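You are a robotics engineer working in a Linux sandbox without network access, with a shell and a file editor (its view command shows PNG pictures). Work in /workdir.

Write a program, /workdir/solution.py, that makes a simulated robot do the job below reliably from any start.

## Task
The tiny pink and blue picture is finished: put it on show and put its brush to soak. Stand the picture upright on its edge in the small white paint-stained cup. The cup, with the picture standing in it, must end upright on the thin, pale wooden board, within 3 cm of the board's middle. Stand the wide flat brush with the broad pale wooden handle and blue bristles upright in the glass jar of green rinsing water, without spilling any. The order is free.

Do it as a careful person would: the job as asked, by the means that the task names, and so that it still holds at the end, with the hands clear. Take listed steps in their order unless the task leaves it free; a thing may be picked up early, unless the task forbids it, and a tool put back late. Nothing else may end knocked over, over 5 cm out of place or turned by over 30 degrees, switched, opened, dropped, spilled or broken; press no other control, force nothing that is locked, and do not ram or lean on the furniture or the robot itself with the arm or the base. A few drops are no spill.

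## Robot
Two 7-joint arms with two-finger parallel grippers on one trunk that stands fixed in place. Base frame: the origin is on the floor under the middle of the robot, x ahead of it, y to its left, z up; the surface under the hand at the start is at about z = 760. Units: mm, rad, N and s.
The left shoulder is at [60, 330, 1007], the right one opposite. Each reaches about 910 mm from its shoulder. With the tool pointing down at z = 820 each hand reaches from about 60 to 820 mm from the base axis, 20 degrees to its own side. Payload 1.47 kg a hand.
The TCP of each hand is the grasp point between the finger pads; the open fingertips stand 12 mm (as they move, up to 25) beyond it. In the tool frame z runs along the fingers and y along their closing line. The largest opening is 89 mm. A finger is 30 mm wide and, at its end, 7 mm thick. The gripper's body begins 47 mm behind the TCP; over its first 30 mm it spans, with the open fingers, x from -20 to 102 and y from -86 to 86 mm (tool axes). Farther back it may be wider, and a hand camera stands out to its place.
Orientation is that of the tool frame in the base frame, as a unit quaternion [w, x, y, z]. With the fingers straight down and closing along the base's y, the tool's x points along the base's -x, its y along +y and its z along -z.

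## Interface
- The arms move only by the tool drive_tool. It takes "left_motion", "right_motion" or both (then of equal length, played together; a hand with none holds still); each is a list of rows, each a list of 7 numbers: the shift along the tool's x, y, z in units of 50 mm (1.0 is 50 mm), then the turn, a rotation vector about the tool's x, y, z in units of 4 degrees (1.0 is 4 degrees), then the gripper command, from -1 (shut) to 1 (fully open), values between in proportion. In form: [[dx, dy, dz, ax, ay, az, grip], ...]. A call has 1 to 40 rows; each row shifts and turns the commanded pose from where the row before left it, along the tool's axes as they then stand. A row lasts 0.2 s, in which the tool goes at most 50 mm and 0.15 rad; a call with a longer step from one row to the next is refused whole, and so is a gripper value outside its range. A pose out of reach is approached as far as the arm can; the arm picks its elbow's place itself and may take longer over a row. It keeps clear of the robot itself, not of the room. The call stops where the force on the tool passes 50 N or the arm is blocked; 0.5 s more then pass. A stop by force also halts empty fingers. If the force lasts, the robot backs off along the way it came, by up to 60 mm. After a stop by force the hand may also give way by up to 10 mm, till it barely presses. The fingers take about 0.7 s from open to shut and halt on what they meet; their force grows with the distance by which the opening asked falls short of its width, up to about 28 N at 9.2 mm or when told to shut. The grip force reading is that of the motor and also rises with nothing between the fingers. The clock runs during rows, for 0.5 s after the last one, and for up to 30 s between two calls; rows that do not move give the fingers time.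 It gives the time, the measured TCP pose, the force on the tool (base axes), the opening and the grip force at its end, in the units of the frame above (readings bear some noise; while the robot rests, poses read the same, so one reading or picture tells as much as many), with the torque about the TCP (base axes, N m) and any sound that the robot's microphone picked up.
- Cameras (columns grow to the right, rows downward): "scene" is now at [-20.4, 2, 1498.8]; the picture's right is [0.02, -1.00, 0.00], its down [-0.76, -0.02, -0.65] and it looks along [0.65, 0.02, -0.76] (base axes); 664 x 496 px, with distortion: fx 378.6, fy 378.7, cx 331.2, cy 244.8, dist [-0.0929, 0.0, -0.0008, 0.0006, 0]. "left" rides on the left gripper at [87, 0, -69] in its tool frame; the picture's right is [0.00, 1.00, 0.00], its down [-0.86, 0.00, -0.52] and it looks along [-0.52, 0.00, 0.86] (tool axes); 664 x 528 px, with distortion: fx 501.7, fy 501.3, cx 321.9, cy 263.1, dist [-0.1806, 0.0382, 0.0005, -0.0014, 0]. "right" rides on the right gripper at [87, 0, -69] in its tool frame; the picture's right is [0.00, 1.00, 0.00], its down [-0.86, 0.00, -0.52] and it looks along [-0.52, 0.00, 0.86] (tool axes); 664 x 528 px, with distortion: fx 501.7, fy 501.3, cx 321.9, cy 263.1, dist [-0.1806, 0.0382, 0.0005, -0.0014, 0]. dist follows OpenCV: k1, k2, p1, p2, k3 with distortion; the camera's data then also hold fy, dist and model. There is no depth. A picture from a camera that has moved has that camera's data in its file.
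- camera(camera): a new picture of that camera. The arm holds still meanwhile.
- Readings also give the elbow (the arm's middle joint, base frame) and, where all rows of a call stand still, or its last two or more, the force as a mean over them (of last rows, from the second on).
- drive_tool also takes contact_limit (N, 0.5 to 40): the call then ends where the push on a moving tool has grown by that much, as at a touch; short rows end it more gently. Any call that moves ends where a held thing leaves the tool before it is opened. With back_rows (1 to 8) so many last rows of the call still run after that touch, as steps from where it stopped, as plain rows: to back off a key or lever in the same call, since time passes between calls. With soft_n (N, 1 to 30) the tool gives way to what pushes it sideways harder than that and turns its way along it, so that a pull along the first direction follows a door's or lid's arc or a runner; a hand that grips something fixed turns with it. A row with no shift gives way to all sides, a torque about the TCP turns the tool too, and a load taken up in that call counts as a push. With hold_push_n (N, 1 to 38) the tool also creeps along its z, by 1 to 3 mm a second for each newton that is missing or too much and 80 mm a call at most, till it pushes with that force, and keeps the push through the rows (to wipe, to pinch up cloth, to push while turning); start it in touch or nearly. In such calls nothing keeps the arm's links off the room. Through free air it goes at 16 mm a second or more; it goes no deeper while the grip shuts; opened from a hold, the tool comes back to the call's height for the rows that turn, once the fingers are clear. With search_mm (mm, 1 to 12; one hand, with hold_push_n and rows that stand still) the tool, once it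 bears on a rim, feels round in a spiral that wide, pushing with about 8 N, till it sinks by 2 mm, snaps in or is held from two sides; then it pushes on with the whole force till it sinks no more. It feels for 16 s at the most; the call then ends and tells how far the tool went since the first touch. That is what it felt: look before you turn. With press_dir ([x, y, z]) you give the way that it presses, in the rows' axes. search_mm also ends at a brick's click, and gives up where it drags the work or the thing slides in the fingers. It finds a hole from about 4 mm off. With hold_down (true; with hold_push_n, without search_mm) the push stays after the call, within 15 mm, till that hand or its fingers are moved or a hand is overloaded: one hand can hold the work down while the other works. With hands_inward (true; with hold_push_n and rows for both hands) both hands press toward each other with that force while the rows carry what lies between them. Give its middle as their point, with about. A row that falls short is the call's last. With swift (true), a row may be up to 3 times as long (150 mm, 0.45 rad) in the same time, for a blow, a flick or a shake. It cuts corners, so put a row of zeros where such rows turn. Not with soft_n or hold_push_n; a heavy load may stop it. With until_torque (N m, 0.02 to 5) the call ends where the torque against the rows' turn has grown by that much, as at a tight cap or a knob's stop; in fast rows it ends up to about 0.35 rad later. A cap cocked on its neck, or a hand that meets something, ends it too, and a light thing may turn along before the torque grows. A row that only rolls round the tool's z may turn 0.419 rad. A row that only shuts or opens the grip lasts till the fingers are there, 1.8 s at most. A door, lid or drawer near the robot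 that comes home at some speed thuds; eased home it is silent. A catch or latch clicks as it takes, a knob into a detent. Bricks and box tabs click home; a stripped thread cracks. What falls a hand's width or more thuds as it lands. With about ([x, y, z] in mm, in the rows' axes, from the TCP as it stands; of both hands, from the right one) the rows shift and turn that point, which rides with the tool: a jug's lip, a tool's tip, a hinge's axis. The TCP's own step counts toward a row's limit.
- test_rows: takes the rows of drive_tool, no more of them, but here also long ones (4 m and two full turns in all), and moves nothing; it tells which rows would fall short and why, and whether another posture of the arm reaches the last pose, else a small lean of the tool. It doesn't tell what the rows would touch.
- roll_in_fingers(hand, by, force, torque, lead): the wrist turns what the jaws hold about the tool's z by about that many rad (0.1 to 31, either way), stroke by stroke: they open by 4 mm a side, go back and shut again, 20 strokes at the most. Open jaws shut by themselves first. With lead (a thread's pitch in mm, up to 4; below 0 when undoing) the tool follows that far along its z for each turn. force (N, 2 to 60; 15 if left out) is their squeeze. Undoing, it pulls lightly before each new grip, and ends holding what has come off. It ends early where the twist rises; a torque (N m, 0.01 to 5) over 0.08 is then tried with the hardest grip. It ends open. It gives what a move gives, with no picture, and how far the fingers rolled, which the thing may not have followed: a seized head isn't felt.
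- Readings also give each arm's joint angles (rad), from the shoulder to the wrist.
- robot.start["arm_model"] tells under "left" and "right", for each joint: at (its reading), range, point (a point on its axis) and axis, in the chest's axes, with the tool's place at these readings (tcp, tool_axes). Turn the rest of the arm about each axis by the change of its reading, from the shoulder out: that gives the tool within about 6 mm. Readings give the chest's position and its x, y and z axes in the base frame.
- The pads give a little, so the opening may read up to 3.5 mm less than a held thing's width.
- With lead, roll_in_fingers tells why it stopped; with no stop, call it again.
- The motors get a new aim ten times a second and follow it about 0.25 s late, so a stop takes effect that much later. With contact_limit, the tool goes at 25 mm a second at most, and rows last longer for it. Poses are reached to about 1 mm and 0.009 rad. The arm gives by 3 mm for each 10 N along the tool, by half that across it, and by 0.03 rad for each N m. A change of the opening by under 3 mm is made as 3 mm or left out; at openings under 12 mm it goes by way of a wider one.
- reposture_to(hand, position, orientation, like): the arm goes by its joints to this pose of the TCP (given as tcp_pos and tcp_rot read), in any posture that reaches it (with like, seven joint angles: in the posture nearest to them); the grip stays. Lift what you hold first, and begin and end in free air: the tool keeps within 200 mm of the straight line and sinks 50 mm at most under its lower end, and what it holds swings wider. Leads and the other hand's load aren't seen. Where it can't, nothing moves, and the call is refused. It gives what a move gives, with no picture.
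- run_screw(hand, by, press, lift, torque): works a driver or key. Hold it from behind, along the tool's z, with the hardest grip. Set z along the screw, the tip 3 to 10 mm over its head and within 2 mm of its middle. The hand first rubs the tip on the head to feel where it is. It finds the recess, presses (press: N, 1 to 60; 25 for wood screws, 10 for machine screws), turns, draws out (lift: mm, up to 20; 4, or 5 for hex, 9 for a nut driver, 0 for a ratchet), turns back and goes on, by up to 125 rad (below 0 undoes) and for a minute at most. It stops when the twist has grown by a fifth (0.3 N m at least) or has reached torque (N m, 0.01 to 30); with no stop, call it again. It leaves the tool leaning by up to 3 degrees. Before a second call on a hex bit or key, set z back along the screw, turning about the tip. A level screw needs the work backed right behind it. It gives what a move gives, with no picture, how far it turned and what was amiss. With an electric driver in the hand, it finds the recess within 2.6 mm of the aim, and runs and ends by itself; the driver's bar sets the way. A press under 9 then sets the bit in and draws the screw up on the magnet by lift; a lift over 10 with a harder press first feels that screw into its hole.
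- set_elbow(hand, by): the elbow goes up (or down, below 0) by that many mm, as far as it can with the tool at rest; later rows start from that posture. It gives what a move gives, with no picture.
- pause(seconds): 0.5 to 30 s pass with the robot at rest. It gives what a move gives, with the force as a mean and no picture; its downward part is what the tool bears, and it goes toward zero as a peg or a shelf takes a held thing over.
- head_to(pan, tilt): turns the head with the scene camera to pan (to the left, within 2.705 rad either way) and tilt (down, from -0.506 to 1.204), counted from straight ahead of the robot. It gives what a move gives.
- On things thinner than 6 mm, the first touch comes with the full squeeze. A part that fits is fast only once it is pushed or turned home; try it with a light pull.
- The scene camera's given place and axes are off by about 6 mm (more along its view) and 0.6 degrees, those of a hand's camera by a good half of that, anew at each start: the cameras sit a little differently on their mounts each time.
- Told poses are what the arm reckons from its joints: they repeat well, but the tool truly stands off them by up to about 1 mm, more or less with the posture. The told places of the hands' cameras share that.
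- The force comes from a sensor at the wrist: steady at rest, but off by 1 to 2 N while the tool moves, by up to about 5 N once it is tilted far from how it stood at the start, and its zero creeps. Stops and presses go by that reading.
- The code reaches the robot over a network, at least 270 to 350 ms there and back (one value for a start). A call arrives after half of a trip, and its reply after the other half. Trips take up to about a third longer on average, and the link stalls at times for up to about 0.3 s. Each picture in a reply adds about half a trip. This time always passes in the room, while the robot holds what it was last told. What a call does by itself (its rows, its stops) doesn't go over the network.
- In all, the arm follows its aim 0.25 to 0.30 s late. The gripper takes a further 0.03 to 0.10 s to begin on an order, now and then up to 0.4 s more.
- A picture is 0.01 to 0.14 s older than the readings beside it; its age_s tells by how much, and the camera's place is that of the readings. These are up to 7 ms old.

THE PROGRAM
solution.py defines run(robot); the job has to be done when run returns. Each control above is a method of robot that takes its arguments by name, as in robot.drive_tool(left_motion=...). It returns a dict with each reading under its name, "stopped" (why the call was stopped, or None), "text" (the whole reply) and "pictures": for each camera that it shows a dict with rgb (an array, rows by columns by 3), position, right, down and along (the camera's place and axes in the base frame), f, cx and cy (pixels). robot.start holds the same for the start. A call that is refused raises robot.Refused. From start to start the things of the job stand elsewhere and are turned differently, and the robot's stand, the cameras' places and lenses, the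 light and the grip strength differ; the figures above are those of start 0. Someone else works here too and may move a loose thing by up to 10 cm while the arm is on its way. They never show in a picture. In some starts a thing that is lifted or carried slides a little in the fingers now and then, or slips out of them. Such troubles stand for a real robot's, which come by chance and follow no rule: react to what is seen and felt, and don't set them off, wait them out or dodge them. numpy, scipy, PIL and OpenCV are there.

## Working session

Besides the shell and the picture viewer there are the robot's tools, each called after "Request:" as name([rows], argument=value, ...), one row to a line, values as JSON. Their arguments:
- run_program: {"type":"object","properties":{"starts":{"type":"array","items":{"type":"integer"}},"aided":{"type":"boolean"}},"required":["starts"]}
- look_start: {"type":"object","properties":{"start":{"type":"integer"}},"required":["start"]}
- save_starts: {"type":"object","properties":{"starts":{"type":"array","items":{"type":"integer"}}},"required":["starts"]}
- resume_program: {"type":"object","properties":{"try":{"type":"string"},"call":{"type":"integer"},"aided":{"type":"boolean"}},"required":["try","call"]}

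Start 0 reads:
clock: 0.0
left_tcp_pos: [357.2, 160.9, 1087.5]
left_tcp_rot: [0.0, 0.0, 1.0, 0.0]
left_contact_force: [0.0, 0.0, 0.0]
left_torque: [0.0, 0.0, 0.0]
left_width: 88.8
left_grip_force: 0.0
left_joint angles: [0.953, -0.49, -0.328, 2.129, -0.152, 1.482, -2.466]
left_elbow: [19.0, 417.1, 1289.0]
right_tcp_pos: [384.9, -73.1, 1164.4]
right_tcp_rot: [-0.001, 0.0, 1.0, -0.001]
right_contact_force: [0.0, 0.0, 0.0]
right_torque: [0.0, 0.0, 0.0]
right_width: 88.8
right_grip_force: 0.1
right_joint angles: [0.604, -0.164, 0.058, 1.648, 0.009, 1.66, -2.482]
right_elbow: [61.0, -325.0, 1305.1]
chest position: [-0.2, -0.2, 1007.2]
chest axes: [[1.0, -0.0002, 0.0], [0.0002, 1.0, 0.0], [0.0, 0.0, 1.0]]
head pan, tilt: [0.024, 0.859]
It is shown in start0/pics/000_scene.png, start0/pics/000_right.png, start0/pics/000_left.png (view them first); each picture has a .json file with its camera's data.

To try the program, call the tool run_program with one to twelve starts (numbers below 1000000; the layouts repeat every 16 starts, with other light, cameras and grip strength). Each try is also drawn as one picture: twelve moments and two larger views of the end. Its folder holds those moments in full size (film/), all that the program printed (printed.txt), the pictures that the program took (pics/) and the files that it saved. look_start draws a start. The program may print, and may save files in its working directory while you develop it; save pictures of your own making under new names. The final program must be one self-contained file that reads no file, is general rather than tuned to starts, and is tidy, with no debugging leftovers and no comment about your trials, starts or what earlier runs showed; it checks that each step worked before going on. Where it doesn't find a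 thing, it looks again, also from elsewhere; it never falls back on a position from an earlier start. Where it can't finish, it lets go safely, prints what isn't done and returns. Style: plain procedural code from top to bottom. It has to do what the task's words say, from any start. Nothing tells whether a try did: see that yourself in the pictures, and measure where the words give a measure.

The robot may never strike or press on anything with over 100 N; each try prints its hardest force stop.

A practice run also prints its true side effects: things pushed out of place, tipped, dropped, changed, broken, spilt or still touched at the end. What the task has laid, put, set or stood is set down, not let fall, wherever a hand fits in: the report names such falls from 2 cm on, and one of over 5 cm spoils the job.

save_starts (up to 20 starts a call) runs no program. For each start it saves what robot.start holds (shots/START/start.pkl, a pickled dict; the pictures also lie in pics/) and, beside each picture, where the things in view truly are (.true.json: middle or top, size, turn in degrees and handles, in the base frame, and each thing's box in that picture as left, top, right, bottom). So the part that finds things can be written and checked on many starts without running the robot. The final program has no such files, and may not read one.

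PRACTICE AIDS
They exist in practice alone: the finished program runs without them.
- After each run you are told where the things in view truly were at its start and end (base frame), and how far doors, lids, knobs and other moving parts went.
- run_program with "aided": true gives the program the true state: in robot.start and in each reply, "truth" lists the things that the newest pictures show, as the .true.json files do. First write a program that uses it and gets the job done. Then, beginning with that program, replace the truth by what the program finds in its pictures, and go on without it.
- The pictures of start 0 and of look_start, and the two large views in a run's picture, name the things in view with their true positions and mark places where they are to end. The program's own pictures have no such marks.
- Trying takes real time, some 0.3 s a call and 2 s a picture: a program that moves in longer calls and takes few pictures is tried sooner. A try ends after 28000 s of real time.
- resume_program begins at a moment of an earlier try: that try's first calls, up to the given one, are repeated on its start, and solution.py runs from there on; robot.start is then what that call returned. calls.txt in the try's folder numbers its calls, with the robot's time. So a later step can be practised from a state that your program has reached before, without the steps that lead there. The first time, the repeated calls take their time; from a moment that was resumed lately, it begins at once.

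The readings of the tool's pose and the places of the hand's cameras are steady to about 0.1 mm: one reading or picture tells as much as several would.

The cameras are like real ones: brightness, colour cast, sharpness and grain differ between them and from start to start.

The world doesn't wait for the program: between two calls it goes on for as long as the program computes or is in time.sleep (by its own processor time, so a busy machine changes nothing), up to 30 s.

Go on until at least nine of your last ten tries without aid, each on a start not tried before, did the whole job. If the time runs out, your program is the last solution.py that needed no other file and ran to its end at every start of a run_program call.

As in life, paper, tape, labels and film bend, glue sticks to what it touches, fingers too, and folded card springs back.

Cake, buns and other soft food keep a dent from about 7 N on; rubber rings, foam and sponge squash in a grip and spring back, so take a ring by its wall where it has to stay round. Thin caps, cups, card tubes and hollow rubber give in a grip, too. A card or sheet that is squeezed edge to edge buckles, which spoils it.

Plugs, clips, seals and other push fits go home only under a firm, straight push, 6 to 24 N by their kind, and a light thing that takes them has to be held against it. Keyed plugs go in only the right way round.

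```bash
cd /workdir; ls -laR . | head -50; cat start0/pics/*.json; nproc; free -g; python3 -c "import cv2, numpy, scipy; print(cv2.__version__, numpy.__version__, scipy.__version__)"; pip list 2>/dev/null
```

```text
.:
total 16
drwxr-xr-x  4 agent agent 4096 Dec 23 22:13 .
drwxr-xr-x 22 root  root  4096 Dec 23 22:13 ..
drwxr-xr-x  2 agent agent 4096 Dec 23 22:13 pics
drwxr-xr-x  3 agent agent 4096 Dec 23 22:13 start0

./pics:
total 8
drwxr-xr-x 2 agent agent 4096 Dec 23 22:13 .
drwxr-xr-x 4 agent agent 4096 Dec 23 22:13 ..

./start0:
total 12
drwxr-xr-x 3 agent agent 4096 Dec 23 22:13 .
drwxr-xr-x 4 agent agent 4096 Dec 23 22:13 ..
drwxr-xr-x 2 agent agent 4096 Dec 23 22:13 pics

./start0/pics:
total 1536
drwxr-xr-x 2 agent agent   4096 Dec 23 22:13 .
drwxr-xr-x 3 agent agent   4096 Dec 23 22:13 ..
-rw-r--r-- 1 agent agent    273 Jan  1  1970 000_left.json
-rw-r--r-- 1 agent agent 511190 Jan  1  1970 000_left.png
-rw-r--r-- 1 agent agent    273 Jan  1  1970 000_right.json
-rw-r--r-- 1 agent agent 527783 Jan  1  1970 000_right.png
-rw-r--r-- 1 agent agent    270 Jan  1  1970 000_scene.json
-rw-r--r-- 1 agent agent 508498 Jan  1  1970 000_scene.png
{"position": [271.2, 160.7, 1157.6], "right": [0.0021, 1.0, 0.0007], "down": [0.8558, -0.0021, 0.5174], "along": [0.5174, -0.0004, -0.8558], "f": 501.7, "cx": 321.9, "cy": 263.1, "fy": 501.3, "dist": [-0.1806, 0.0382, 0.0005, -0.0014, 0], "model": "radial", "age_s": 0.035}{"position": [298.3, -72.9, 1234.4], "right": [0.002, 1.0, -0.0009], "down": [0.8566, -0.0013, 0.5161], "along": [0.5161, -0.0019, -0.8566], "f": 501.7, "cx": 321.9, "cy": 263.1, "fy": 501.3, "dist": [-0.1806, 0.0382, 0.0005, -0.0014, 0], "model": "radial", "age_s": 0.033}{"position": [-20.4, 2.0, 1498.8], "right": [0.0239, -0.9997, 0.0], "down": [-0.7566, -0.0181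, -0.6536], "along": [0.6534, 0.0156, -0.7568], "f": 378.6, "cx": 331.2, "cy": 244.8, "fy": 378.7, "dist": [-0.0929, 0.0, -0.0008, 0.0006, 0], "model": "radial", "age_s": 0.027}2
               total        used        free      shared  buff/cache   available
Mem:               3           0           3           0           0           3
Swap:              0           0           0
4.12.0 2.3.5 1.16.1
```

View /workdir/start0/pics/000_scene.png

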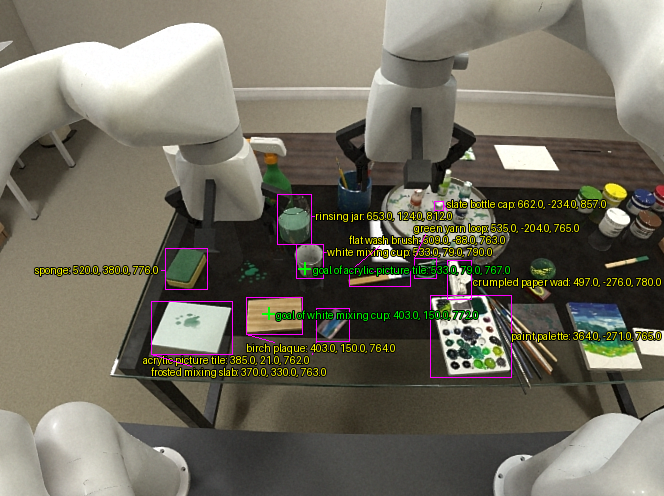

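View /workdir/start0/pics/000_right.png

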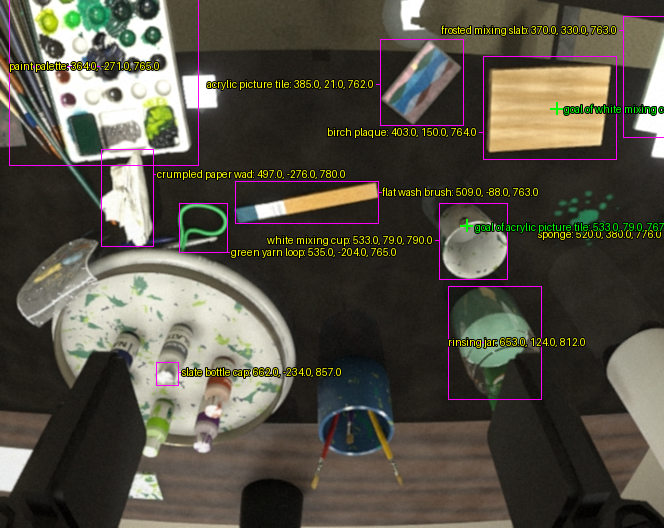

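View /workdir/start0/pics/000_left.png

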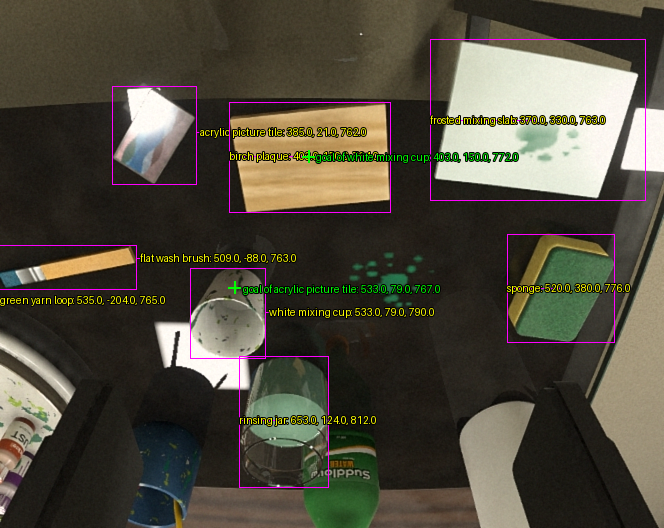

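Request:
save_starts(starts=[0,1,2,3,4,5,6,7,8,9,10,11,12,13,14,15])

```text
shots/0: start.pkl, pics/000_scene.true.json, pics/000_right.true.json, pics/000_left.true.json
shots/1: start.pkl, pics/000_scene.true.json, pics/000_right.true.json, pics/000_left.true.json
shots/2: start.pkl, pics/000_scene.true.json, pics/000_right.true.json, pics/000_left.true.json
shots/3: start.pkl, pics/000_scene.true.json, pics/000_right.true.json, pics/000_left.true.json
shots/4: start.pkl, pics/000_scene.true.json, pics/000_right.true.json, pics/000_left.true.json
shots/5: start.pkl, pics/000_scene.true.json, pics/000_right.true.json, pics/000_left.true.json
shots/6: start.pkl, pics/000_scene.true.json, pics/000_right.true.json, pics/000_left.true.json
shots/7: start.pkl, pics/000_scene.true.json, pics/000_right.true.json, pics/000_left.true.json
shots/8: start.pkl, pics/000_scene.true.json, pics/000_right.true.json, pics/000_left.true.json
shots/9: start.pkl, pics/000_scene.true.json, pics/000_right.true.json, pics/000_left.true.json
shots/10: start.pkl, pics/000_scene.true.json, pics/000_right.true.json, pics/000_left.true.json
shots/11: start.pkl, pics/000_scene.true.json, pics/000_right.true.json, pics/000_left.true.json
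shots/12: start.pkl, pics/000_scene.true.json, pics/000_right.true.json, pics/000_left.true.json
shots/13: start.pkl, pics/000_scene.true.json, pics/000_right.true.json, pics/000_left.true.json
shots/14: start.pkl, pics/000_scene.true.json, pics/000_right.true.json, pics/000_left.true.json
shots/15: start.pkl, pics/000_scene.true.json, pics/000_right.true.json, pics/000_left.true.json
```

```bash
cd /workdir; ls -R shots/0; cat shots/0/pics/000_scene.true.json; echo; python3 -c "
import pickle
s=pickle.load(open('shots/0/start.pkl','rb'))
for k,v in s.items():
    if k=='pictures':
        for c,p in v.items():
            print(c,{a:(b if a!='rgb' else b.shape) for a,b in p.items()})
    else: print(k,v)
"
```

```text
shots/0:
pics
start.pkl

shots/0/pics:
000_left.json
000_left.png
000_left.true.json
000_right.json
000_right.png
000_right.true.json
000_scene.json
000_scene.png
000_scene.true.json
{"time_s": 0.0, "things": [{"name": "acrylic picture tile", "centre": [385.0, 21.0, 762.0], "size": [73.0, 79.0, 4.0], "yaw": -163.0, "tilt": 0, "foot_top_z": [760.0, 764.0], "box": [316, 308, 349, 341]}, {"name": "white mixing cup", "centre": [533.0, 79.0, 790.0], "size": [64.0, 62.0, 60.0], "yaw": -37.0, "tilt": 0, "foot_top_z": [760.0, 820.0], "box": [296, 244, 323, 278]}, {"name": "birch plaque", "centre": [403.0, 150.0, 764.0], "size": [120.0, 80.0, 9.0], "yaw": -84.0, "tilt": 0, "foot_top_z": [760.0, 769.0], "box": [246, 297, 302, 334]}, {"name": "flat wash brush", "centre": [509.0, -88.0, 763.0], "size": [148.0, 16.0, 6.0], "yaw": -78.0, "tilt": 0, "foot_top_z": [760.0, 766.0], "box": [349, 271, 410, 286]}, {"name": "rinsing jar", "centre": [653.0, 124.0, 812.0], "size": [82.0, 82.0, 105.0], "yaw": 60.0, "tilt": 0, "foot_top_z": [760.0, 865.0], "box": [277, 194, 311,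 244]}, {"name": "frosted mixing slab", "centre": [370.0, 330.0, 763.0], "size": [150.0, 110.0, 6.0], "yaw": -95.0, "tilt": 0, "foot_top_z": [760.0, 766.0], "box": [151, 301, 232, 354]}, {"name": "sponge", "centre": [520.0, 380.0, 776.0], "corners": [[569.0, 402.0, 763.0], [481.0, 417.0, 763.0], [471.0, 358.0, 777.0], [559.0, 343.0, 789.0]], "top_z": 792.0, "box": [165, 248, 207, 289]}, {"name": "slate bottle cap", "centre": [662.0, -234.0, 857.0], "size": [20.0, 20.0, 15.0], "yaw": -110.0, "tilt": 0, "foot_top_z": [849.0, 864.0], "box": [434, 201, 443, 210]}, {"name": "green yarn loop", "centre": [535.0, -204.0, 765.0], "corners": [[565.0, -224.0, 771.0], [535.0, -174.0, 763.0], [513.0, -188.0, 765.0], [523.0, -222.0, 763.0]], "top_z": 771.0, "box": [414, 258, 436, 278]}, {"name": "paint palette", "centre": [364.0, -271.0, 765.0], "size": [127.0, 181.0, 10.0], "yaw": -86.0, "tilt": 0, "foot_top_z": [760.0, 770.0], "box": [430, 295, 511, 377]}, {"name": "crumpled paper wad", "centre": [497.0, -276.0, 780.0], "size": [56.0, 103.0, 41.0], "yaw": -90.0, "tilt": 0, "foot_top_z": [760.0, 801.0], "box": [447, 260, 471, 299]}]}
stopped None
text clock: 0.0
left_tcp_pos: [357.2, 160.9, 1087.5]
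left_tcp_rot: [0.0, 0.0, 1.0, 0.0]
left_contact_force: [0.0, 0.0, 0.0]
left_torque: [0.0, 0.0, 0.0]
left_width: 88.8
left_grip_force: 0.0
left_joint angles: [0.953, -0.49, -0.328, 2.129, -0.152, 1.482, -2.466]
left_elbow: [19.0, 417.1, 1289.0]
right_tcp_pos: [384.9, -73.1, 1164.4]
right_tcp_rot: [-0.001, 0.0, 1.0, -0.001]
right_contact_force: [0.0, 0.0, 0.0]
right_torque: [0.0, 0.0, 0.0]
right_width: 88.8
right_grip_force: 0.1
right_joint angles: [0.604, -0.164, 0.058, 1.648, 0.009, 1.66, -2.482]
right_elbow: [61.0, -325.0, 1305.1]
chest position: [-0.2, -0.2, 1007.2]
chest axes: [[1.0, -0.0002, 0.0], [0.0002, 1.0, 0.0], [0.0, 0.0, 1.0]]
head pan, tilt: [0.024, 0.859]
clock 0.0
left_tcp_pos [357.2, 160.9, 1087.5]
left_tcp_rot [0.0, 0.0, 1.0, 0.0]
left_contact_force [0.0, 0.0, 0.0]
left_torque [0.0, 0.0, 0.0]
left_width 88.8
left_grip_force 0.0
left_joint angles [0.953, -0.49, -0.328, 2.129, -0.152, 1.482, -2.466]
left_elbow [19.0, 417.1, 1289.0]
right_tcp_pos [384.9, -73.1, 1164.4]
right_tcp_rot [-0.001, 0.0, 1.0, -0.001]
right_contact_force [0.0, 0.0, 0.0]
right_torque [0.0, 0.0, 0.0]
right_width 88.8
right_grip_force 0.1
right_joint angles [0.604, -0.164, 0.058, 1.648, 0.009, 1.66, -2.482]
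right_elbow [61.0, -325.0, 1305.1]
chest position [-0.2, -0.2, 1007.2]
chest axes [[1.0, -0.0002, 0.0], [0.0002, 1.0, 0.0], [0.0, 0.0, 1.0]]
head pan, tilt [0.024, 0.859]
scene {'position': array([ -20.4,    2. , 1498.8]), 'right': array([ 0.0239, -0.9997,  0.    ]), 'down': array([-0.7566, -0.0181, -0.6536]), 'along': array([ 0.6534,  0.0156, -0.7568]), 'f': 378.6, 'cx': 331.2, 'cy': 244.8, 'fy': 378.7, 'dist': array([-0.0929,  0.    , -0.0008,  0.0006,  0.    ]), 'model': 'radial', 'age_s': 0.027, 'rgb': (496, 664, 3)}
right {'position': array([ 298.3,  -72.9, 1234.4]), 'right': array([ 2.e-03,  1.e+00, -9.e-04]), 'down': array([ 0.8566, -0.0013,  0.5161]), 'along': array([ 0.5161, -0.0019, -0.8566]), 'f': 501.7, 'cx': 321.9, 'cy': 263.1, 'fy': 501.3, 'dist': array([-0.1806,  0.0382,  0.0005, -0.0014,  0.    ]), 'model': 'radial', 'age_s': 0.033, 'rgb': (528, 664, 3)}
left {'position': array([ 271.2,  160.7, 1157.6]), 'right': array([2.1e-03, 1.0e+00, 7.0e-04]), 'down': array([ 0.8558, -0.0021,  0.5174]), 'along': array([ 5.174e-01, -4.000e-04, -8.558e-01]), 'f': 501.7, 'cx': 321.9, 'cy': 263.1, 'fy': 501.3, 'dist': array([-0.1806,  0.0382,  0.0005, -0.0014,  0.    ]), 'model': 'radial', 'age_s': 0.035, 'rgb': (528, 664, 3)}
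arm_model {'left': {'at': [0.9526, -0.49096, -0.32742, 2.12983, -0.15254, 1.48213, -2.4665], 'range': [[-3.05433, 3.05433], [-2.02458, 2.05949], [-3.05433, 3.05433], [-0.05236, 3.15905], [-3.05433, 3.05433], [-1.65806, 3.10669], [-3.05433, 3.05433]], 'point': [[60.0, 330.0, 0.0], [60.0, 330.0, 0.0], [-20.1, 442.6, 258.4], [19.1, 416.6, 281.8], [298.1, 208.3, 327.5], [298.1, 208.3, 327.5], [357.3, 160.8, 230.5]], 'axis': [[0.0, 0.0, -1.0], [0.8149, 0.5796, 0.0], [0.2733, -0.3842, -0.8819], [0.6073, 0.7799, -0.1516], [-0.7774, 0.6227, 0.0893], [0.6251, 0.7805, -0.0003], [0.0007, -0.0002, 1.0]], 'slides': [False, False, False, False, False, False, False], 'tcp': [357.2, 160.8, 80.7], 'tool_axes': [[-1.0, 0.0002, 0.0007], [0.0002, 1.0, 0.0002], [-0.0007, 0.0002, -1.0]]}, 'right': {'at': [0.60353, -0.16371, 0.05725, 1.64829, 0.00942, 1.65946, -2.48099], 'range': [[-3.05433, 3.05433], [-2.02458, 2.05949], [-3.05433, 3.05433], [-0.05236, 3.15905], [-3.05433, 3.05433], [-1.65806, 3.10669], [-3.05433, 3.05433]], 'point': [[60.0, -330.0, 0.0], [60.0, -330.0, 0.0], [20.7, -357.1, 289.1], [61.6, -325.3, 297.6], [325.3, -119.4, 404.3], [325.3, -119.4, 404.3], [385.1, -72.9, 307.1]], 'axis': [[0.0, 0.0, 1.0], [-0.5675, 0.8233, 0.0], [-0.1342, -0.0925, 0.9866], [-0.613, 0.79, -0.0093], [0.7866, 0.6114, 0.0859], [-0.6137, 0.7895, 0.0], [-0.002, -0.0015, -1.0]], 'slides': [False, False, False, False, False, False, False], 'tcp': [384.8, -73.1, 157.3], 'tool_axes': [[-1.0, -0.0001, 0.002], [-0.0001, 1.0, -0.0015], [-0.002, -0.0015, -1.0]]}}
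```

```bash
cd /workdir; mkdir -p dev; cat > dev/truth.py <<'E'
import json,pickle
for s in range(16):
    T={}
    seen={}
    for c in ['scene','left','right']:
        for t in json.load(open(f'shots/{s}/pics/000_{c}.true.json'))['things']:
            T[t['name']]=t; seen.setdefault(t['name'],[]).append(c[0])
    st=pickle.load(open(f'shots/{s}/start.pkl','rb'))
    print('---',s,st['left_tcp_pos'],st['right_tcp_pos'],st['head pan, tilt'],st['pictures']['scene']['position'],st['chest position'])
    for n,t in T.items():
        print('   %-22s'%n,t.get('centre'),t.get('size'),t.get('yaw'),t.get('tilt'),t.get('foot_top_z'),''.join(seen[n]))
E
python3 dev/truth.py
python3 - <<'E'
from PIL import Image
for k in range(4):
    W=Image.new('RGB',(1328,992))
    for i in range(4):
        W.paste(Image.open(f'/workdir/shots/{k*4+i}/pics/000_scene.png'),((i%2)*664,(i//2)*496))
    W.save(f'/workdir/dev/scenes{k}.png')
E
```

```text
--- 0 [357.2, 160.9, 1087.5] [384.9, -73.1, 1164.4] [0.024, 0.859] [ -20.4    2.  1498.8] [-0.2, -0.2, 1007.2]
   acrylic picture tile   [385.0, 21.0, 762.0] [73.0, 79.0, 4.0] -163.0 0 [760.0, 764.0] slr
   white mixing cup       [533.0, 79.0, 790.0] [64.0, 62.0, 60.0] -37.0 0 [760.0, 820.0] slr
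   birch plaque           [403.0, 150.0, 764.0] [120.0, 80.0, 9.0] -84.0 0 [760.0, 769.0] slr
   flat wash brush        [509.0, -88.0, 763.0] [148.0, 16.0, 6.0] -78.0 0 [760.0, 766.0] slr
   rinsing jar            [653.0, 124.0, 812.0] [82.0, 82.0, 105.0] 60.0 0 [760.0, 865.0] slr
   frosted mixing slab    [370.0, 330.0, 763.0] [150.0, 110.0, 6.0] -95.0 0 [760.0, 766.0] slr
   sponge                 [520.0, 380.0, 776.0] None None None None slr
   slate bottle cap       [662.0, -234.0, 857.0] [20.0, 20.0, 15.0] -110.0 0 [849.0, 864.0] slr
   green yarn loop        [535.0, -204.0, 765.0] None None None None slr
   paint palette          [364.0, -271.0, 765.0] [127.0, 181.0, 10.0] -86.0 0 [760.0, 770.0] slr
   crumpled paper wad     [497.0, -276.0, 780.0] [56.0, 103.0, 41.0] -90.0 0 [760.0, 801.0] slr
--- 1 [358.6, 157.5, 1087.4] [369.0, -132.0, 1129.8] [0.314, 1.03] [ -34.6   21.9 1485.7] [-0.1, -0.0, 1007.0]
   acrylic picture tile   [367.0, 37.0, 762.0] [73.0, 79.0, 4.0] -53.0 0 [760.0, 764.0] slr
   white mixing cup       [478.0, -18.0, 790.0] [64.0, 62.0, 60.0] -77.0 0 [760.0, 820.0] slr
   birch plaque           [523.0, 242.0, 764.0] [120.0, 80.0, 9.0] 107.0 0 [760.0, 769.0] slr
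   flat wash brush        [280.0, -86.0, 763.0] [148.0, 16.0, 6.0] 172.0 0 [760.0, 766.0] slr
   rinsing jar            [524.0, 92.0, 812.0] [82.0, 82.0, 105.0] -42.0 0 [760.0, 865.0] slr
   slate bottle cap       [612.0, -184.0, 857.0] [20.0, 20.0, 15.0] -110.0 0 [849.0, 864.0] slr
   crumpled paper wad     [447.0, -226.0, 780.0] [56.0, 103.0, 41.0] -90.0 0 [760.0, 801.0] slr
   paint palette          [314.0, -221.0, 765.0] [127.0, 181.0, 10.0] -86.0 0 [760.0, 770.0] slr
   green yarn loop        [485.0, -154.0, 765.0] None None None None slr
   water mister trigger   [700.0, 271.0, 940.0] None None None None slr
   navy bottle cap        [625.0, -251.0, 857.0] [20.0, 20.0, 15.0] -50.0 0 [849.0, 864.0] slr
   frosted mixing slab    [320.0, 380.0, 763.0] [150.0, 110.0, 6.0] -95.0 0 [760.0, 766.0] slr
   teal filbert brush     [409.0, -282.0, 766.0] [165.0, 7.0, 7.0] 25.0 31 [757.0, 776.0] slr
   rust bottle cap        [662.0, -139.0, 857.0] [20.0, 20.0, 15.0] -170.0 0 [849.0, 864.0] slr
   slate paint bottle     [612.0, -184.0, 821.0] [29.0, 29.0, 71.0] -110.0 0 [786.0, 857.0] slr
   blue pencil            [506.0, -213.0, 763.0] [65.0, 6.0, 6.0] 98.0 0 [760.0, 766.0] slr
--- 2 [334.6, 202.6, 1130.5] [371.3, -124.8, 1167.9] [0.11, 0.944] [ -26.1    8.4 1492. ] [0.0, 0.0, 1007.0]
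   acrylic picture tile   [324.0, 23.0, 762.0] [73.0, 79.0, 4.0] 59.0 0 [760.0, 764.0] slr
   white mixing cup       [413.0, -18.0, 790.0] [64.0, 62.0, 60.0] -5.0 0 [760.0, 820.0] slr
   birch plaque           [462.0, 242.0, 764.0] [120.0, 80.0, 9.0] -176.0 0 [760.0, 769.0] slr
   flat wash brush        [352.0, -87.0, 763.0] [148.0, 16.0, 6.0] -10.0 0 [760.0, 766.0] slr
   rinsing jar            [540.0, 51.0, 812.0] [82.0, 82.0, 105.0] 67.0 0 [760.0, 865.0] slr
   slate bottle cap       [612.0, -184.0, 857.0] [20.0, 20.0, 15.0] -110.0 0 [849.0, 864.0] slr
   frosted mixing slab    [320.0, 380.0, 763.0] [150.0, 110.0, 6.0] -95.0 0 [760.0, 766.0] slr
   crumpled paper wad     [447.0, -226.0, 780.0] [56.0, 103.0, 41.0] -90.0 0 [760.0, 801.0] slr
   water mister trigger   [700.0, 271.0, 940.0] None None None None slr
   paint palette          [314.0, -221.0, 765.0] [127.0, 181.0, 10.0] -86.0 0 [760.0, 770.0] slr
   green yarn loop        [485.0, -154.0, 765.0] None None None None slr
   navy bottle cap        [625.0, -251.0, 857.0] [20.0, 20.0, 15.0] -50.0 0 [849.0, 864.0] slr
   rust bottle cap        [662.0, -139.0, 857.0] [20.0, 20.0, 15.0] -170.0 0 [849.0, 864.0] slr
   slate paint bottle     [612.0, -184.0, 821.0] [29.0, 29.0, 71.0] -110.0 0 [786.0, 857.0] slr
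   teal filbert brush     [409.0, -282.0, 766.0] [165.0, 7.0, 7.0] 25.0 31 [757.0, 776.0] slr
   blue pencil            [506.0, -213.0, 763.0] [65.0, 6.0, 6.0] 98.0 0 [760.0, 766.0] slr
--- 3 [342.4, 190.0, 1135.7] [361.1, -151.5, 1106.5] [-0.058, 1.009] [ -29.9   -4.1 1487.2] [-0.0, 0.1, 1007.0]
   acrylic picture tile   [541.0, 18.0, 762.0] [73.0, 79.0, 4.0] 90.0 0 [760.0, 764.0] slr
   white mixing cup       [637.0, 50.0, 790.0] [64.0, 62.0, 60.0] -63.0 0 [760.0, 820.0] slr
   birch plaque           [437.0, -1.0, 764.0] [120.0, 80.0, 9.0] 97.0 0 [760.0, 769.0] slr
   flat wash brush        [489.0, -99.0, 763.0] [148.0, 16.0, 6.0] 171.0 0 [760.0, 766.0] slr
   rinsing jar            [535.0, 265.0, 812.0] [82.0, 82.0, 105.0] 8.0 0 [760.0, 865.0] slr
   paint palette          [364.0, -271.0, 765.0] [127.0, 181.0, 10.0] -86.0 0 [760.0, 770.0] slr
   crumpled paper wad     [497.0, -276.0, 780.0] [56.0, 103.0, 41.0] -90.0 0 [760.0, 801.0] slr
   green yarn loop        [535.0, -204.0, 765.0] None None None None slr
   green round brush      [363.0, -338.0, 763.0] [190.0, 7.0, 7.0] 4.0 0 [759.0, 768.0] slr
   teal filbert brush     [459.0, -332.0, 766.0] [165.0, 7.0, 7.0] 25.0 31 [757.0, 776.0] slr
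   frosted mixing slab    [370.0, 330.0, 763.0] [150.0, 110.0, 6.0] -95.0 0 [760.0, 766.0] slr
   slate bottle cap       [662.0, -234.0, 857.0] [20.0, 20.0, 15.0] -110.0 0 [849.0, 864.0] slr
   slate blue brush       [352.0, -360.0, 763.0] [185.0, 7.0, 7.0] 14.0 0 [759.0, 768.0] slr
   silver shader brush    [326.0, -357.0, 764.0] [170.0, 7.0, 7.0] 12.0 0 [759.0, 768.0] slr
   black rigger brush     [354.0, -367.0, 769.0] [200.0, 8.0, 8.0] 19.0 4 [764.0, 775.0] slr
   black detail brush     [305.0, -351.0, 762.0] [150.0, 5.0, 5.0] 8.0 0 [760.0, 765.0] slr
--- 4 [365.3, 141.5, 1173.0] [416.5, -203.1, 1093.4] [0.269, 0.864] [ -23.6   21.6 1498.4] [-0.1, 0.0, 1007.0]
   acrylic picture tile   [353.0, 96.0, 762.0] [73.0, 79.0, 4.0] -124.0 0 [760.0, 764.0] slr
   white mixing cup       [631.0, -64.0, 790.0] [64.0, 62.0, 60.0] 97.0 0 [760.0, 820.0] slr
   birch plaque           [517.0, 120.0, 764.0] [120.0, 80.0, 9.0] -54.0 0 [760.0, 769.0] slr
   flat wash brush        [361.0, -115.0, 763.0] [148.0, 16.0, 6.0] 141.0 0 [760.0, 766.0] slr
   rinsing jar            [500.0, -65.0, 812.0] [82.0, 82.0, 105.0] -75.0 0 [760.0, 865.0] slr
   paint palette          [414.0, -271.0, 765.0] [127.0, 181.0, 10.0] -86.0 0 [760.0, 770.0] slr
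   crumpled paper wad     [547.0, -276.0, 780.0] [56.0, 103.0, 41.0] -90.0 0 [760.0, 801.0] slr
   green round brush      [413.0, -338.0, 763.0] [190.0, 7.0, 7.0] 4.0 0 [759.0, 768.0] slr
   teal filbert brush     [509.0, -332.0, 766.0] [165.0, 7.0, 7.0] 25.0 31 [757.0, 776.0] slr
   black rigger brush     [404.0, -367.0, 769.0] [200.0, 8.0, 8.0] 19.0 4 [764.0, 775.0] slr
   slate blue brush       [402.0, -360.0, 763.0] [185.0, 7.0, 7.0] 14.0 0 [759.0, 768.0] slr
   silver shader brush    [376.0, -357.0, 764.0] [170.0, 7.0, 7.0] 12.0 0 [759.0, 768.0] slr
   green yarn loop        [585.0, -204.0, 765.0] None None None None slr
   black detail brush     [355.0, -351.0, 762.0] [150.0, 5.0, 5.0] 8.0 0 [760.0, 765.0] slr
   blue flat brush        [395.0, -390.0, 771.0] [160.0, 9.0, 7.0] 24.0 56 [763.0, 779.0] slr
   black long brush       [388.0, -374.0, 763.0] [170.0, 5.0, 5.0] 19.0 0 [760.0, 766.0] slr
--- 5 [358.2, 158.8, 1156.4] [366.1, -139.6, 1130.5] [-0.143, 0.777] [ -17.   -12.1 1505.6] [-0.1, 0.1, 1007.1]
   acrylic picture tile   [414.0, -27.0, 762.0] [73.0, 79.0, 4.0] 155.0 0 [760.0, 764.0] slr
   white mixing cup       [642.0, -74.0, 790.0] [64.0, 62.0, 60.0] -51.0 0 [760.0, 820.0] slr
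   birch plaque           [530.0, 46.0, 764.0] [120.0, 80.0, 9.0] 78.0 0 [760.0, 769.0] slr
   flat wash brush        [409.0, -158.0, 763.0] [148.0, 16.0, 6.0] -9.0 0 [760.0, 766.0] slr
   rinsing jar            [666.0, 200.0, 812.0] [82.0, 82.0, 105.0] -167.0 0 [760.0, 865.0] slr
   paint palette          [414.0, -271.0, 765.0] [127.0, 181.0, 10.0] -86.0 0 [760.0, 770.0] slr
   crumpled paper wad     [547.0, -276.0, 780.0] [56.0, 103.0, 41.0] -90.0 0 [760.0, 801.0] slr
   green round brush      [413.0, -338.0, 763.0] [190.0, 7.0, 7.0] 4.0 0 [759.0, 768.0] slr
   black detail brush     [355.0, -351.0, 762.0] [150.0, 5.0, 5.0] 8.0 0 [760.0, 765.0] slr
   silver shader brush    [376.0, -357.0, 764.0] [170.0, 7.0, 7.0] 12.0 0 [759.0, 768.0] slr
   slate blue brush       [402.0, -360.0, 763.0] [185.0, 7.0, 7.0] 14.0 0 [759.0, 768.0] slr
   black rigger brush     [404.0, -367.0, 769.0] [200.0, 8.0, 8.0] 19.0 4 [764.0, 775.0] slr
   green yarn loop        [585.0, -204.0, 765.0] None None None None slr
   frosted mixing slab    [420.0, 330.0, 763.0] [150.0, 110.0, 6.0] -95.0 0 [760.0, 766.0] slr
   teal filbert brush     [509.0, -332.0, 766.0] [165.0, 7.0, 7.0] 25.0 31 [757.0, 776.0] slr
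   black long brush       [388.0, -374.0, 763.0] [170.0, 5.0, 5.0] 19.0 0 [760.0, 766.0] slr
--- 6 [354.2, 166.8, 1133.0] [359.2, -155.0, 1158.1] [0.365, 0.894] [ -27.7   28.4 1495.9] [-0.1, -0.1, 1007.1]
   acrylic picture tile   [313.0, 19.0, 762.0] [73.0, 79.0, 4.0] 153.0 0 [760.0, 764.0] slr
   white mixing cup       [432.0, -78.0, 790.0] [64.0, 62.0, 60.0] -9.0 0 [760.0, 820.0] slr
   birch plaque           [415.0, 143.0, 764.0] [120.0, 80.0, 9.0] 164.0 0 [760.0, 769.0] slr
   flat wash brush        [296.0, -99.0, 763.0] [148.0, 16.0, 6.0] 160.0 0 [760.0, 766.0] slr
   rinsing jar            [554.0, 111.0, 812.0] [82.0, 82.0, 105.0] -67.0 0 [760.0, 865.0] slr
   water mister trigger   [700.0, 221.0, 940.0] None None None None slr
   slate bottle cap       [612.0, -234.0, 857.0] [20.0, 20.0, 15.0] -110.0 0 [849.0, 864.0] slr
   frosted mixing slab    [320.0, 330.0, 763.0] [150.0, 110.0, 6.0] -95.0 0 [760.0, 766.0] slr
   crumpled paper wad     [447.0, -276.0, 780.0] [56.0, 103.0, 41.0] -90.0 0 [760.0, 801.0] slr
   paint palette          [314.0, -271.0, 765.0] [127.0, 181.0, 10.0] -86.0 0 [760.0, 770.0] slr
   green yarn loop        [485.0, -204.0, 765.0] None None None None slr
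   navy bottle cap        [625.0, -301.0, 857.0] [20.0, 20.0, 15.0] -50.0 0 [849.0, 864.0] slr
   rust bottle cap        [662.0, -189.0, 857.0] [20.0, 20.0, 15.0] -170.0 0 [849.0, 864.0] slr
   sponge                 [470.0, 380.0, 776.0] None None None None slr
   slate paint bottle     [612.0, -234.0, 821.0] [29.0, 29.0, 71.0] -110.0 0 [786.0, 857.0] slr
   teal filbert brush     [409.0, -332.0, 766.0] [165.0, 7.0, 7.0] 25.0 31 [757.0, 776.0] slr
--- 7 [334.6, 202.4, 1151.3] [368.3, -133.3, 1128.2] [-0.093, 0.866] [ -21.2   -7.5 1498.2] [0.0, -0.0, 1007.0]
   acrylic picture tile   [358.0, 44.0, 762.0] [73.0, 79.0, 4.0] 64.0 0 [760.0, 764.0] slr
   white mixing cup       [639.0, -45.0, 790.0] [64.0, 62.0, 60.0] 97.0 0 [760.0, 820.0] slr
   birch plaque           [336.0, 194.0, 764.0] [120.0, 80.0, 9.0] 167.0 0 [760.0, 769.0] slr
   flat wash brush        [489.0, -40.0, 763.0] [148.0, 16.0, 6.0] -53.0 0 [760.0, 766.0] slr
   rinsing jar            [639.0, 66.0, 812.0] [82.0, 82.0, 105.0] 139.0 0 [760.0, 865.0] slr
   paint palette          [364.0, -271.0, 765.0] [127.0, 181.0, 10.0] -86.0 0 [760.0, 770.0] slr
   crumpled paper wad     [497.0, -276.0, 780.0] [56.0, 103.0, 41.0] -90.0 0 [760.0, 801.0] slr
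   green yarn loop        [535.0, -204.0, 765.0] None None None None slr
   frosted mixing slab    [370.0, 330.0, 763.0] [150.0, 110.0, 6.0] -95.0 0 [760.0, 766.0] slr
   slate bottle cap       [662.0, -234.0, 857.0] [20.0, 20.0, 15.0] -110.0 0 [849.0, 864.0] slr
   green round brush      [363.0, -338.0, 763.0] [190.0, 7.0, 7.0] 4.0 0 [759.0, 768.0] slr
   teal filbert brush     [459.0, -332.0, 766.0] [165.0, 7.0, 7.0] 25.0 31 [757.0, 776.0] slr
   slate blue brush       [352.0, -360.0, 763.0] [185.0, 7.0, 7.0] 14.0 0 [759.0, 768.0] slr
   black rigger brush     [354.0, -367.0, 769.0] [200.0, 8.0, 8.0] 19.0 4 [764.0, 775.0] slr
   silver shader brush    [326.0, -357.0, 764.0] [170.0, 7.0, 7.0] 12.0 0 [759.0, 768.0] slr
   blue pencil            [556.0, -263.0, 763.0] [65.0, 6.0, 6.0] 98.0 0 [760.0, 766.0] slr
--- 8 [372.6, 119.7, 1171.0] [395.2, -241.3, 1092.8] [0.232, 0.965] [ -28.9   17.3 1490.4] [0.1, -0.2, 1007.1]
   acrylic picture tile   [320.0, -114.0, 762.0] [73.0, 79.0, 4.0] 135.0 0 [760.0, 764.0] slr
   white mixing cup       [467.0, -59.0, 790.0] [64.0, 62.0, 60.0] 40.0 0 [760.0, 820.0] slr
   birch plaque           [355.0, 81.0, 764.0] [120.0, 80.0, 9.0] 166.0 0 [760.0, 769.0] slr
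   flat wash brush        [511.0, -143.0, 763.0] [148.0, 16.0, 6.0] 3.0 0 [760.0, 766.0] slr
   rinsing jar            [613.0, -12.0, 812.0] [82.0, 82.0, 105.0] -28.0 0 [760.0, 865.0] slr
   paint palette          [364.0, -321.0, 765.0] [127.0, 181.0, 10.0] -86.0 0 [760.0, 770.0] slr
   crumpled paper wad     [497.0, -326.0, 780.0] [56.0, 103.0, 41.0] -90.0 0 [760.0, 801.0] slr
   green yarn loop        [535.0, -254.0, 765.0] None None None None slr
   slate bottle cap       [662.0, -284.0, 857.0] [20.0, 20.0, 15.0] -110.0 0 [849.0, 864.0] slr
   teal filbert brush     [459.0, -382.0, 766.0] [165.0, 7.0, 7.0] 25.0 31 [757.0, 776.0] slr
   green round brush      [363.0, -388.0, 763.0] [190.0, 7.0, 7.0] 4.0 0 [759.0, 768.0] slr
   slate blue brush       [352.0, -410.0, 763.0] [185.0, 7.0, 7.0] 14.0 0 [759.0, 768.0] slr
   black rigger brush     [354.0, -417.0, 769.0] [200.0, 8.0, 8.0] 19.0 4 [764.0, 775.0] slr
   blue pencil            [555.0, -313.0, 763.0] [65.0, 6.0, 6.0] 98.0 0 [760.0, 766.0] slr
   grey crochet hook      [564.0, -303.0, 763.0] [140.0, 7.0, 7.0] 101.0 0 [760.0, 767.0] slr
   silver shader brush    [326.0, -407.0, 764.0] [170.0, 7.0, 7.0] 12.0 0 [759.0, 768.0] slr
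--- 9 [403.4, 225.5, 1099.6] [382.8, -82.7, 1100.3] [0.365, 1.091] [ -39.9   23.7 1481.5] [0.2, -0.1, 1007.0]
   acrylic picture tile   [264.0, -68.0, 762.0] [73.0, 79.0, 4.0] 25.0 0 [760.0, 764.0] slr
   white mixing cup       [519.0, 27.0, 790.0] [64.0, 62.0, 60.0] 170.0 0 [760.0, 820.0] slr
   birch plaque           [316.0, 170.0, 764.0] [120.0, 80.0, 9.0] 131.0 0 [760.0, 769.0] slr
   flat wash brush        [429.0, -51.0, 763.0] [148.0, 16.0, 6.0] -96.0 0 [760.0, 766.0] slr
   rinsing jar            [586.0, 127.0, 812.0] [82.0, 82.0, 105.0] 84.0 0 [760.0, 865.0] slr
   water mister trigger   [700.0, 221.0, 940.0] None None None None slr
   frosted mixing slab    [320.0, 330.0, 763.0] [150.0, 110.0, 6.0] -95.0 0 [760.0, 766.0] slr
   sponge                 [470.0, 380.0, 776.0] None None None None slr
   slate bottle cap       [612.0, -234.0, 857.0] [20.0, 20.0, 15.0] -110.0 0 [849.0, 864.0] slr
   green yarn loop        [485.0, -204.0, 765.0] None None None None slr
   crumpled paper wad     [447.0, -276.0, 780.0] [56.0, 103.0, 41.0] -90.0 0 [760.0, 801.0] slr
   rust bottle cap        [662.0, -189.0, 857.0] [20.0, 20.0, 15.0] -170.0 0 [849.0, 864.0] slr
   paint palette          [314.0, -271.0, 765.0] [127.0, 181.0, 10.0] -86.0 0 [760.0, 770.0] slr
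   water mister           [700.0, 190.0, 872.0] [99.0, 52.0, 225.0] -90.0 0 [760.0, 985.0] slr
   slate paint bottle     [612.0, -234.0, 821.0] [29.0, 29.0, 71.0] -110.0 0 [786.0, 857.0] slr
   kitchen roll           [690.0, 380.0, 875.0] [112.0, 112.0, 230.0] -90.0 0 [760.0, 990.0] slr
--- 10 [380.9, 323.2, 1094.7] [459.7, -53.9, 1117.7] [0.185, 0.857] [ -21.7   15.  1498.9] [0.1, 0.0, 1007.0]
   acrylic picture tile   [401.0, 131.0, 762.0] [73.0, 79.0, 4.0] 28.0 0 [760.0, 764.0] slr
   white mixing cup       [368.0, 23.0, 790.0] [64.0, 62.0, 60.0] 118.0 0 [760.0, 820.0] slr
   birch plaque           [263.0, 217.0, 764.0] [120.0, 80.0, 9.0] -104.0 0 [760.0, 769.0] slr
   flat wash brush        [367.0, -86.0, 763.0] [148.0, 16.0, 6.0] 1.0 0 [760.0, 766.0] slr
   rinsing jar            [546.0, 187.0, 812.0] [82.0, 82.0, 105.0] 77.0 0 [760.0, 865.0] slr
   slate bottle cap       [612.0, -184.0, 857.0] [20.0, 20.0, 15.0] -110.0 0 [849.0, 864.0] slr
   rust bottle cap        [662.0, -139.0, 857.0] [20.0, 20.0, 15.0] -170.0 0 [849.0, 864.0] slr
   frosted mixing slab    [320.0, 380.0, 763.0] [150.0, 110.0, 6.0] -95.0 0 [760.0, 766.0] slr
   sponge                 [470.0, 430.0, 776.0] None None None None slr
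   water mister trigger   [700.0, 271.0, 940.0] None None None None slr
   slate paint bottle     [612.0, -184.0, 821.0] [29.0, 29.0, 71.0] -110.0 0 [786.0, 857.0] slr
   navy bottle cap        [625.0, -251.0, 857.0] [20.0, 20.0, 15.0] -50.0 0 [849.0, 864.0] slr
   purple flat brush      [678.0, 13.0, 838.0] [150.0, 7.0, 7.0] -167.0 72 [765.0, 910.0] slr
   green yarn loop        [485.0, -154.0, 765.0] None None None None slr
   rust paint bottle      [662.0, -139.0, 821.0] [29.0, 29.0, 71.0] -170.0 0 [786.0, 857.0] slr
   crumpled paper wad     [447.0, -226.0, 780.0] [56.0, 103.0, 41.0] -90.0 0 [760.0, 801.0] slr
--- 11 [371.3, 127.8, 1145.8] [334.2, -203.9, 1138.7] [0.147, 1.035] [ -32.3   10.3 1485.3] [-0.2, 0.0, 1007.1]
   acrylic picture tile   [345.0, -81.0, 762.0] [73.0, 79.0, 4.0] -151.0 0 [760.0, 764.0] slr
   white mixing cup       [461.0, -176.0, 790.0] [64.0, 62.0, 60.0] -30.0 0 [760.0, 820.0] slr
   birch plaque           [558.0, -13.0, 764.0] [120.0, 80.0, 9.0] 76.0 0 [760.0, 769.0] slr
   flat wash brush        [247.0, -140.0, 763.0] [148.0, 16.0, 6.0] -81.0 0 [760.0, 766.0] slr
   rinsing jar            [598.0, 153.0, 812.0] [82.0, 82.0, 105.0] -115.0 0 [760.0, 865.0] slr
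   water mister trigger   [700.0, 171.0, 940.0] None None None None slr
   paint palette          [314.0, -321.0, 765.0] [127.0, 181.0, 10.0] -86.0 0 [760.0, 770.0] slr
   crumpled paper wad     [447.0, -326.0, 780.0] [56.0, 103.0, 41.0] -90.0 0 [760.0, 801.0] slr
   slate bottle cap       [612.0, -284.0, 857.0] [20.0, 20.0, 15.0] -110.0 0 [849.0, 864.0] slr
   green yarn loop        [485.0, -254.0, 765.0] None None None None slr
   frosted mixing slab    [320.0, 280.0, 763.0] [150.0, 110.0, 6.0] -95.0 0 [760.0, 766.0] slr
   green round brush      [313.0, -388.0, 763.0] [190.0, 7.0, 7.0] 4.0 0 [759.0, 768.0] slr
   teal filbert brush     [409.0, -382.0, 766.0] [165.0, 7.0, 7.0] 25.0 31 [757.0, 776.0] slr
   blue pencil            [505.0, -313.0, 763.0] [65.0, 6.0, 6.0] 98.0 0 [760.0, 766.0] slr
   grey crochet hook      [514.0, -303.0, 763.0] [140.0, 7.0, 7.0] 101.0 0 [760.0, 767.0] slr
   slate blue brush       [302.0, -410.0, 763.0] [185.0, 7.0, 7.0] 14.0 0 [759.0, 768.0] slr
--- 12 [382.5, 261.0, 1087.4] [369.8, -128.9, 1135.9] [-0.019, 0.88] [ -21.7   -1.6 1497. ] [-0.1, 0.0, 1006.9]
   acrylic picture tile   [302.0, 151.0, 762.0] [73.0, 79.0, 4.0] -11.0 0 [760.0, 764.0] slr
   white mixing cup       [480.0, 21.0, 790.0] [64.0, 62.0, 60.0] 152.0 0 [760.0, 820.0] slr
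   birch plaque           [631.0, 213.0, 764.0] [120.0, 80.0, 9.0] 53.0 0 [760.0, 769.0] slr
   flat wash brush        [400.0, -52.0, 763.0] [148.0, 16.0, 6.0] 89.0 0 [760.0, 766.0] slr
   rinsing jar            [598.0, 10.0, 812.0] [82.0, 82.0, 105.0] -99.0 0 [760.0, 865.0] slr
   frosted mixing slab    [370.0, 380.0, 763.0] [150.0, 110.0, 6.0] -95.0 0 [760.0, 766.0] slr
   sponge                 [520.0, 430.0, 776.0] None None None None slr
   paint palette          [364.0, -221.0, 765.0] [127.0, 181.0, 10.0] -86.0 0 [760.0, 770.0] slr
   crumpled paper wad     [497.0, -226.0, 780.0] [56.0, 103.0, 41.0] -90.0 0 [760.0, 801.0] slr
   water mister trigger   [750.0, 271.0, 940.0] None None None None slr
   green round brush      [363.0, -288.0, 763.0] [190.0, 7.0, 7.0] 4.0 0 [759.0, 768.0] slr
   green yarn loop        [535.0, -154.0, 765.0] None None None None slr
   slate bottle cap       [662.0, -184.0, 857.0] [20.0, 20.0, 15.0] -110.0 0 [849.0, 864.0] slr
   teal filbert brush     [459.0, -282.0, 766.0] [165.0, 7.0, 7.0] 25.0 31 [757.0, 776.0] slr
   slate blue brush       [352.0, -309.0, 763.0] [185.0, 7.0, 7.0] 14.0 0 [759.0, 768.0] slr
   black rigger brush     [354.0, -317.0, 769.0] [200.0, 8.0, 8.0] 19.0 4 [764.0, 775.0] slr
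--- 13 [329.7, 211.5, 1179.4] [382.3, -82.9, 1157.5] [0.278, 1.056] [ -35.6   18.9 1483.9] [0.0, -0.1, 1007.0]
   acrylic picture tile   [254.0, 119.0, 762.0] [73.0, 79.0, 4.0] 20.0 0 [760.0, 764.0] slr
   white mixing cup       [402.0, 89.0, 790.0] [64.0, 62.0, 60.0] -117.0 0 [760.0, 820.0] slr
   birch plaque           [500.0, 249.0, 764.0] [120.0, 80.0, 9.0] 36.0 0 [760.0, 769.0] slr
   flat wash brush        [348.0, -123.0, 763.0] [148.0, 16.0, 6.0] -151.0 0 [760.0, 766.0] slr
   rinsing jar            [566.0, -77.0, 812.0] [82.0, 82.0, 105.0] -109.0 0 [760.0, 865.0] slr
   slate bottle cap       [612.0, -234.0, 857.0] [20.0, 20.0, 15.0] -110.0 0 [849.0, 864.0] slr
   rust bottle cap        [662.0, -189.0, 857.0] [20.0, 20.0, 15.0] -170.0 0 [849.0, 864.0] slr
   green yarn loop        [485.0, -204.0, 765.0] None None None None slr
   crumpled paper wad     [447.0, -276.0, 780.0] [56.0, 103.0, 41.0] -90.0 0 [760.0, 801.0] slr
   frosted mixing slab    [320.0, 330.0, 763.0] [150.0, 110.0, 6.0] -95.0 0 [760.0, 766.0] slr
   slate paint bottle     [612.0, -234.0, 821.0] [29.0, 29.0, 71.0] -110.0 0 [786.0, 857.0] slr
   water mister trigger   [700.0, 221.0, 940.0] None None None None slr
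   paint palette          [314.0, -271.0, 765.0] [127.0, 181.0, 10.0] -86.0 0 [760.0, 770.0] slr
   navy bottle cap        [625.0, -301.0, 857.0] [20.0, 20.0, 15.0] -50.0 0 [849.0, 864.0] slr
   purple flat brush      [678.0, -37.0, 838.0] [150.0, 7.0, 7.0] -167.0 72 [765.0, 910.0] slr
--- 14 [353.7, 168.7, 1161.0] [351.9, -171.8, 1107.5] [-0.145, 1.119] [ -38.3   -9.3 1479.7] [0.0, -0.0, 1006.7]
   acrylic picture tile   [233.0, -11.0, 762.0] [73.0, 79.0, 4.0] -15.0 0 [760.0, 764.0] slr
   white mixing cup       [450.0, 127.0, 790.0] [64.0, 62.0, 60.0] 116.0 0 [760.0, 820.0] slr
   birch plaque           [385.0, -76.0, 764.0] [120.0, 80.0, 9.0] 104.0 0 [760.0, 769.0] slr
   flat wash brush        [365.0, -179.0, 763.0] [148.0, 16.0, 6.0] 7.0 0 [760.0, 766.0] slr
   rinsing jar            [571.0, 106.0, 812.0] [82.0, 82.0, 105.0] -152.0 0 [760.0, 865.0] slr
   crumpled paper wad     [447.0, -276.0, 780.0] [56.0, 103.0, 41.0] -90.0 0 [760.0, 801.0] slr
   paint palette          [314.0, -271.0, 765.0] [127.0, 181.0, 10.0] -86.0 0 [760.0, 770.0] slr
   slate bottle cap       [612.0, -234.0, 857.0] [20.0, 20.0, 15.0] -110.0 0 [849.0, 864.0] slr
   green yarn loop        [485.0, -204.0, 765.0] None None None None slr
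   teal filbert brush     [409.0, -332.0, 766.0] [165.0, 7.0, 7.0] 25.0 31 [757.0, 776.0] slr
   green round brush      [313.0, -338.0, 763.0] [190.0, 7.0, 7.0] 4.0 0 [759.0, 768.0] slr
   blue pencil            [506.0, -263.0, 763.0] [65.0, 6.0, 6.0] 98.0 0 [760.0, 766.0] slr
   grey crochet hook      [514.0, -253.0, 763.0] [140.0, 7.0, 7.0] 101.0 0 [760.0, 767.0] slr
   navy bottle cap        [625.0, -301.0, 857.0] [20.0, 20.0, 15.0] -50.0 0 [849.0, 864.0] slr
   slate paint bottle     [612.0, -234.0, 821.0] [29.0, 29.0, 71.0] -110.0 0 [786.0, 857.0] slr
   slate blue brush       [302.0, -360.0, 763.0] [185.0, 7.0, 7.0] 14.0 0 [759.0, 768.0] slr
--- 15 [363.5, 146.5, 1113.2] [418.0, -197.9, 1090.7] [0.072, 0.909] [ -23.6    5.7 1494.7] [0.1, -0.0, 1007.0]
   acrylic picture tile   [340.0, -19.0, 762.0] [73.0, 79.0, 4.0] -155.0 0 [760.0, 764.0] slr
   white mixing cup       [543.0, -68.0, 790.0] [64.0, 62.0, 60.0] 121.0 0 [760.0, 820.0] slr
   birch plaque           [371.0, 168.0, 764.0] [120.0, 80.0, 9.0] 58.0 0 [760.0, 769.0] slr
   flat wash brush        [433.0, -21.0, 763.0] [148.0, 16.0, 6.0] -107.0 0 [760.0, 766.0] slr
   rinsing jar            [566.0, 152.0, 812.0] [82.0, 82.0, 105.0] -130.0 0 [760.0, 865.0] slr
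   slate bottle cap       [612.0, -234.0, 857.0] [20.0, 20.0, 15.0] -110.0 0 [849.0, 864.0] slr
   crumpled paper wad     [447.0, -276.0, 780.0] [56.0, 103.0, 41.0] -90.0 0 [760.0, 801.0] slr
   navy bottle cap        [625.0, -301.0, 857.0] [20.0, 20.0, 15.0] -50.0 0 [849.0, 864.0] slr
   green yarn loop        [485.0, -204.0, 765.0] None None None None slr
   rust bottle cap        [662.0, -189.0, 857.0] [20.0, 20.0, 15.0] -170.0 0 [849.0, 864.0] slr
   slate paint bottle     [612.0, -234.0, 821.0] [29.0, 29.0, 71.0] -110.0 0 [786.0, 857.0] slr
   blue pencil            [506.0, -263.0, 763.0] [65.0, 6.0, 6.0] 98.0 0 [760.0, 766.0] slr
   grey crochet hook      [514.0, -253.0, 763.0] [140.0, 7.0, 7.0] 101.0 0 [760.0, 767.0] slr
   paint palette          [314.0, -271.0, 765.0] [127.0, 181.0, 10.0] -86.0 0 [760.0, 770.0] slr
   teal filbert brush     [409.0, -332.0, 766.0] [165.0, 7.0, 7.0] 25.0 31 [757.0, 776.0] slr
   navy paint bottle      [625.0, -301.0, 821.0] [29.0, 29.0, 71.0] -50.0 0 [786.0, 857.0] slr
```

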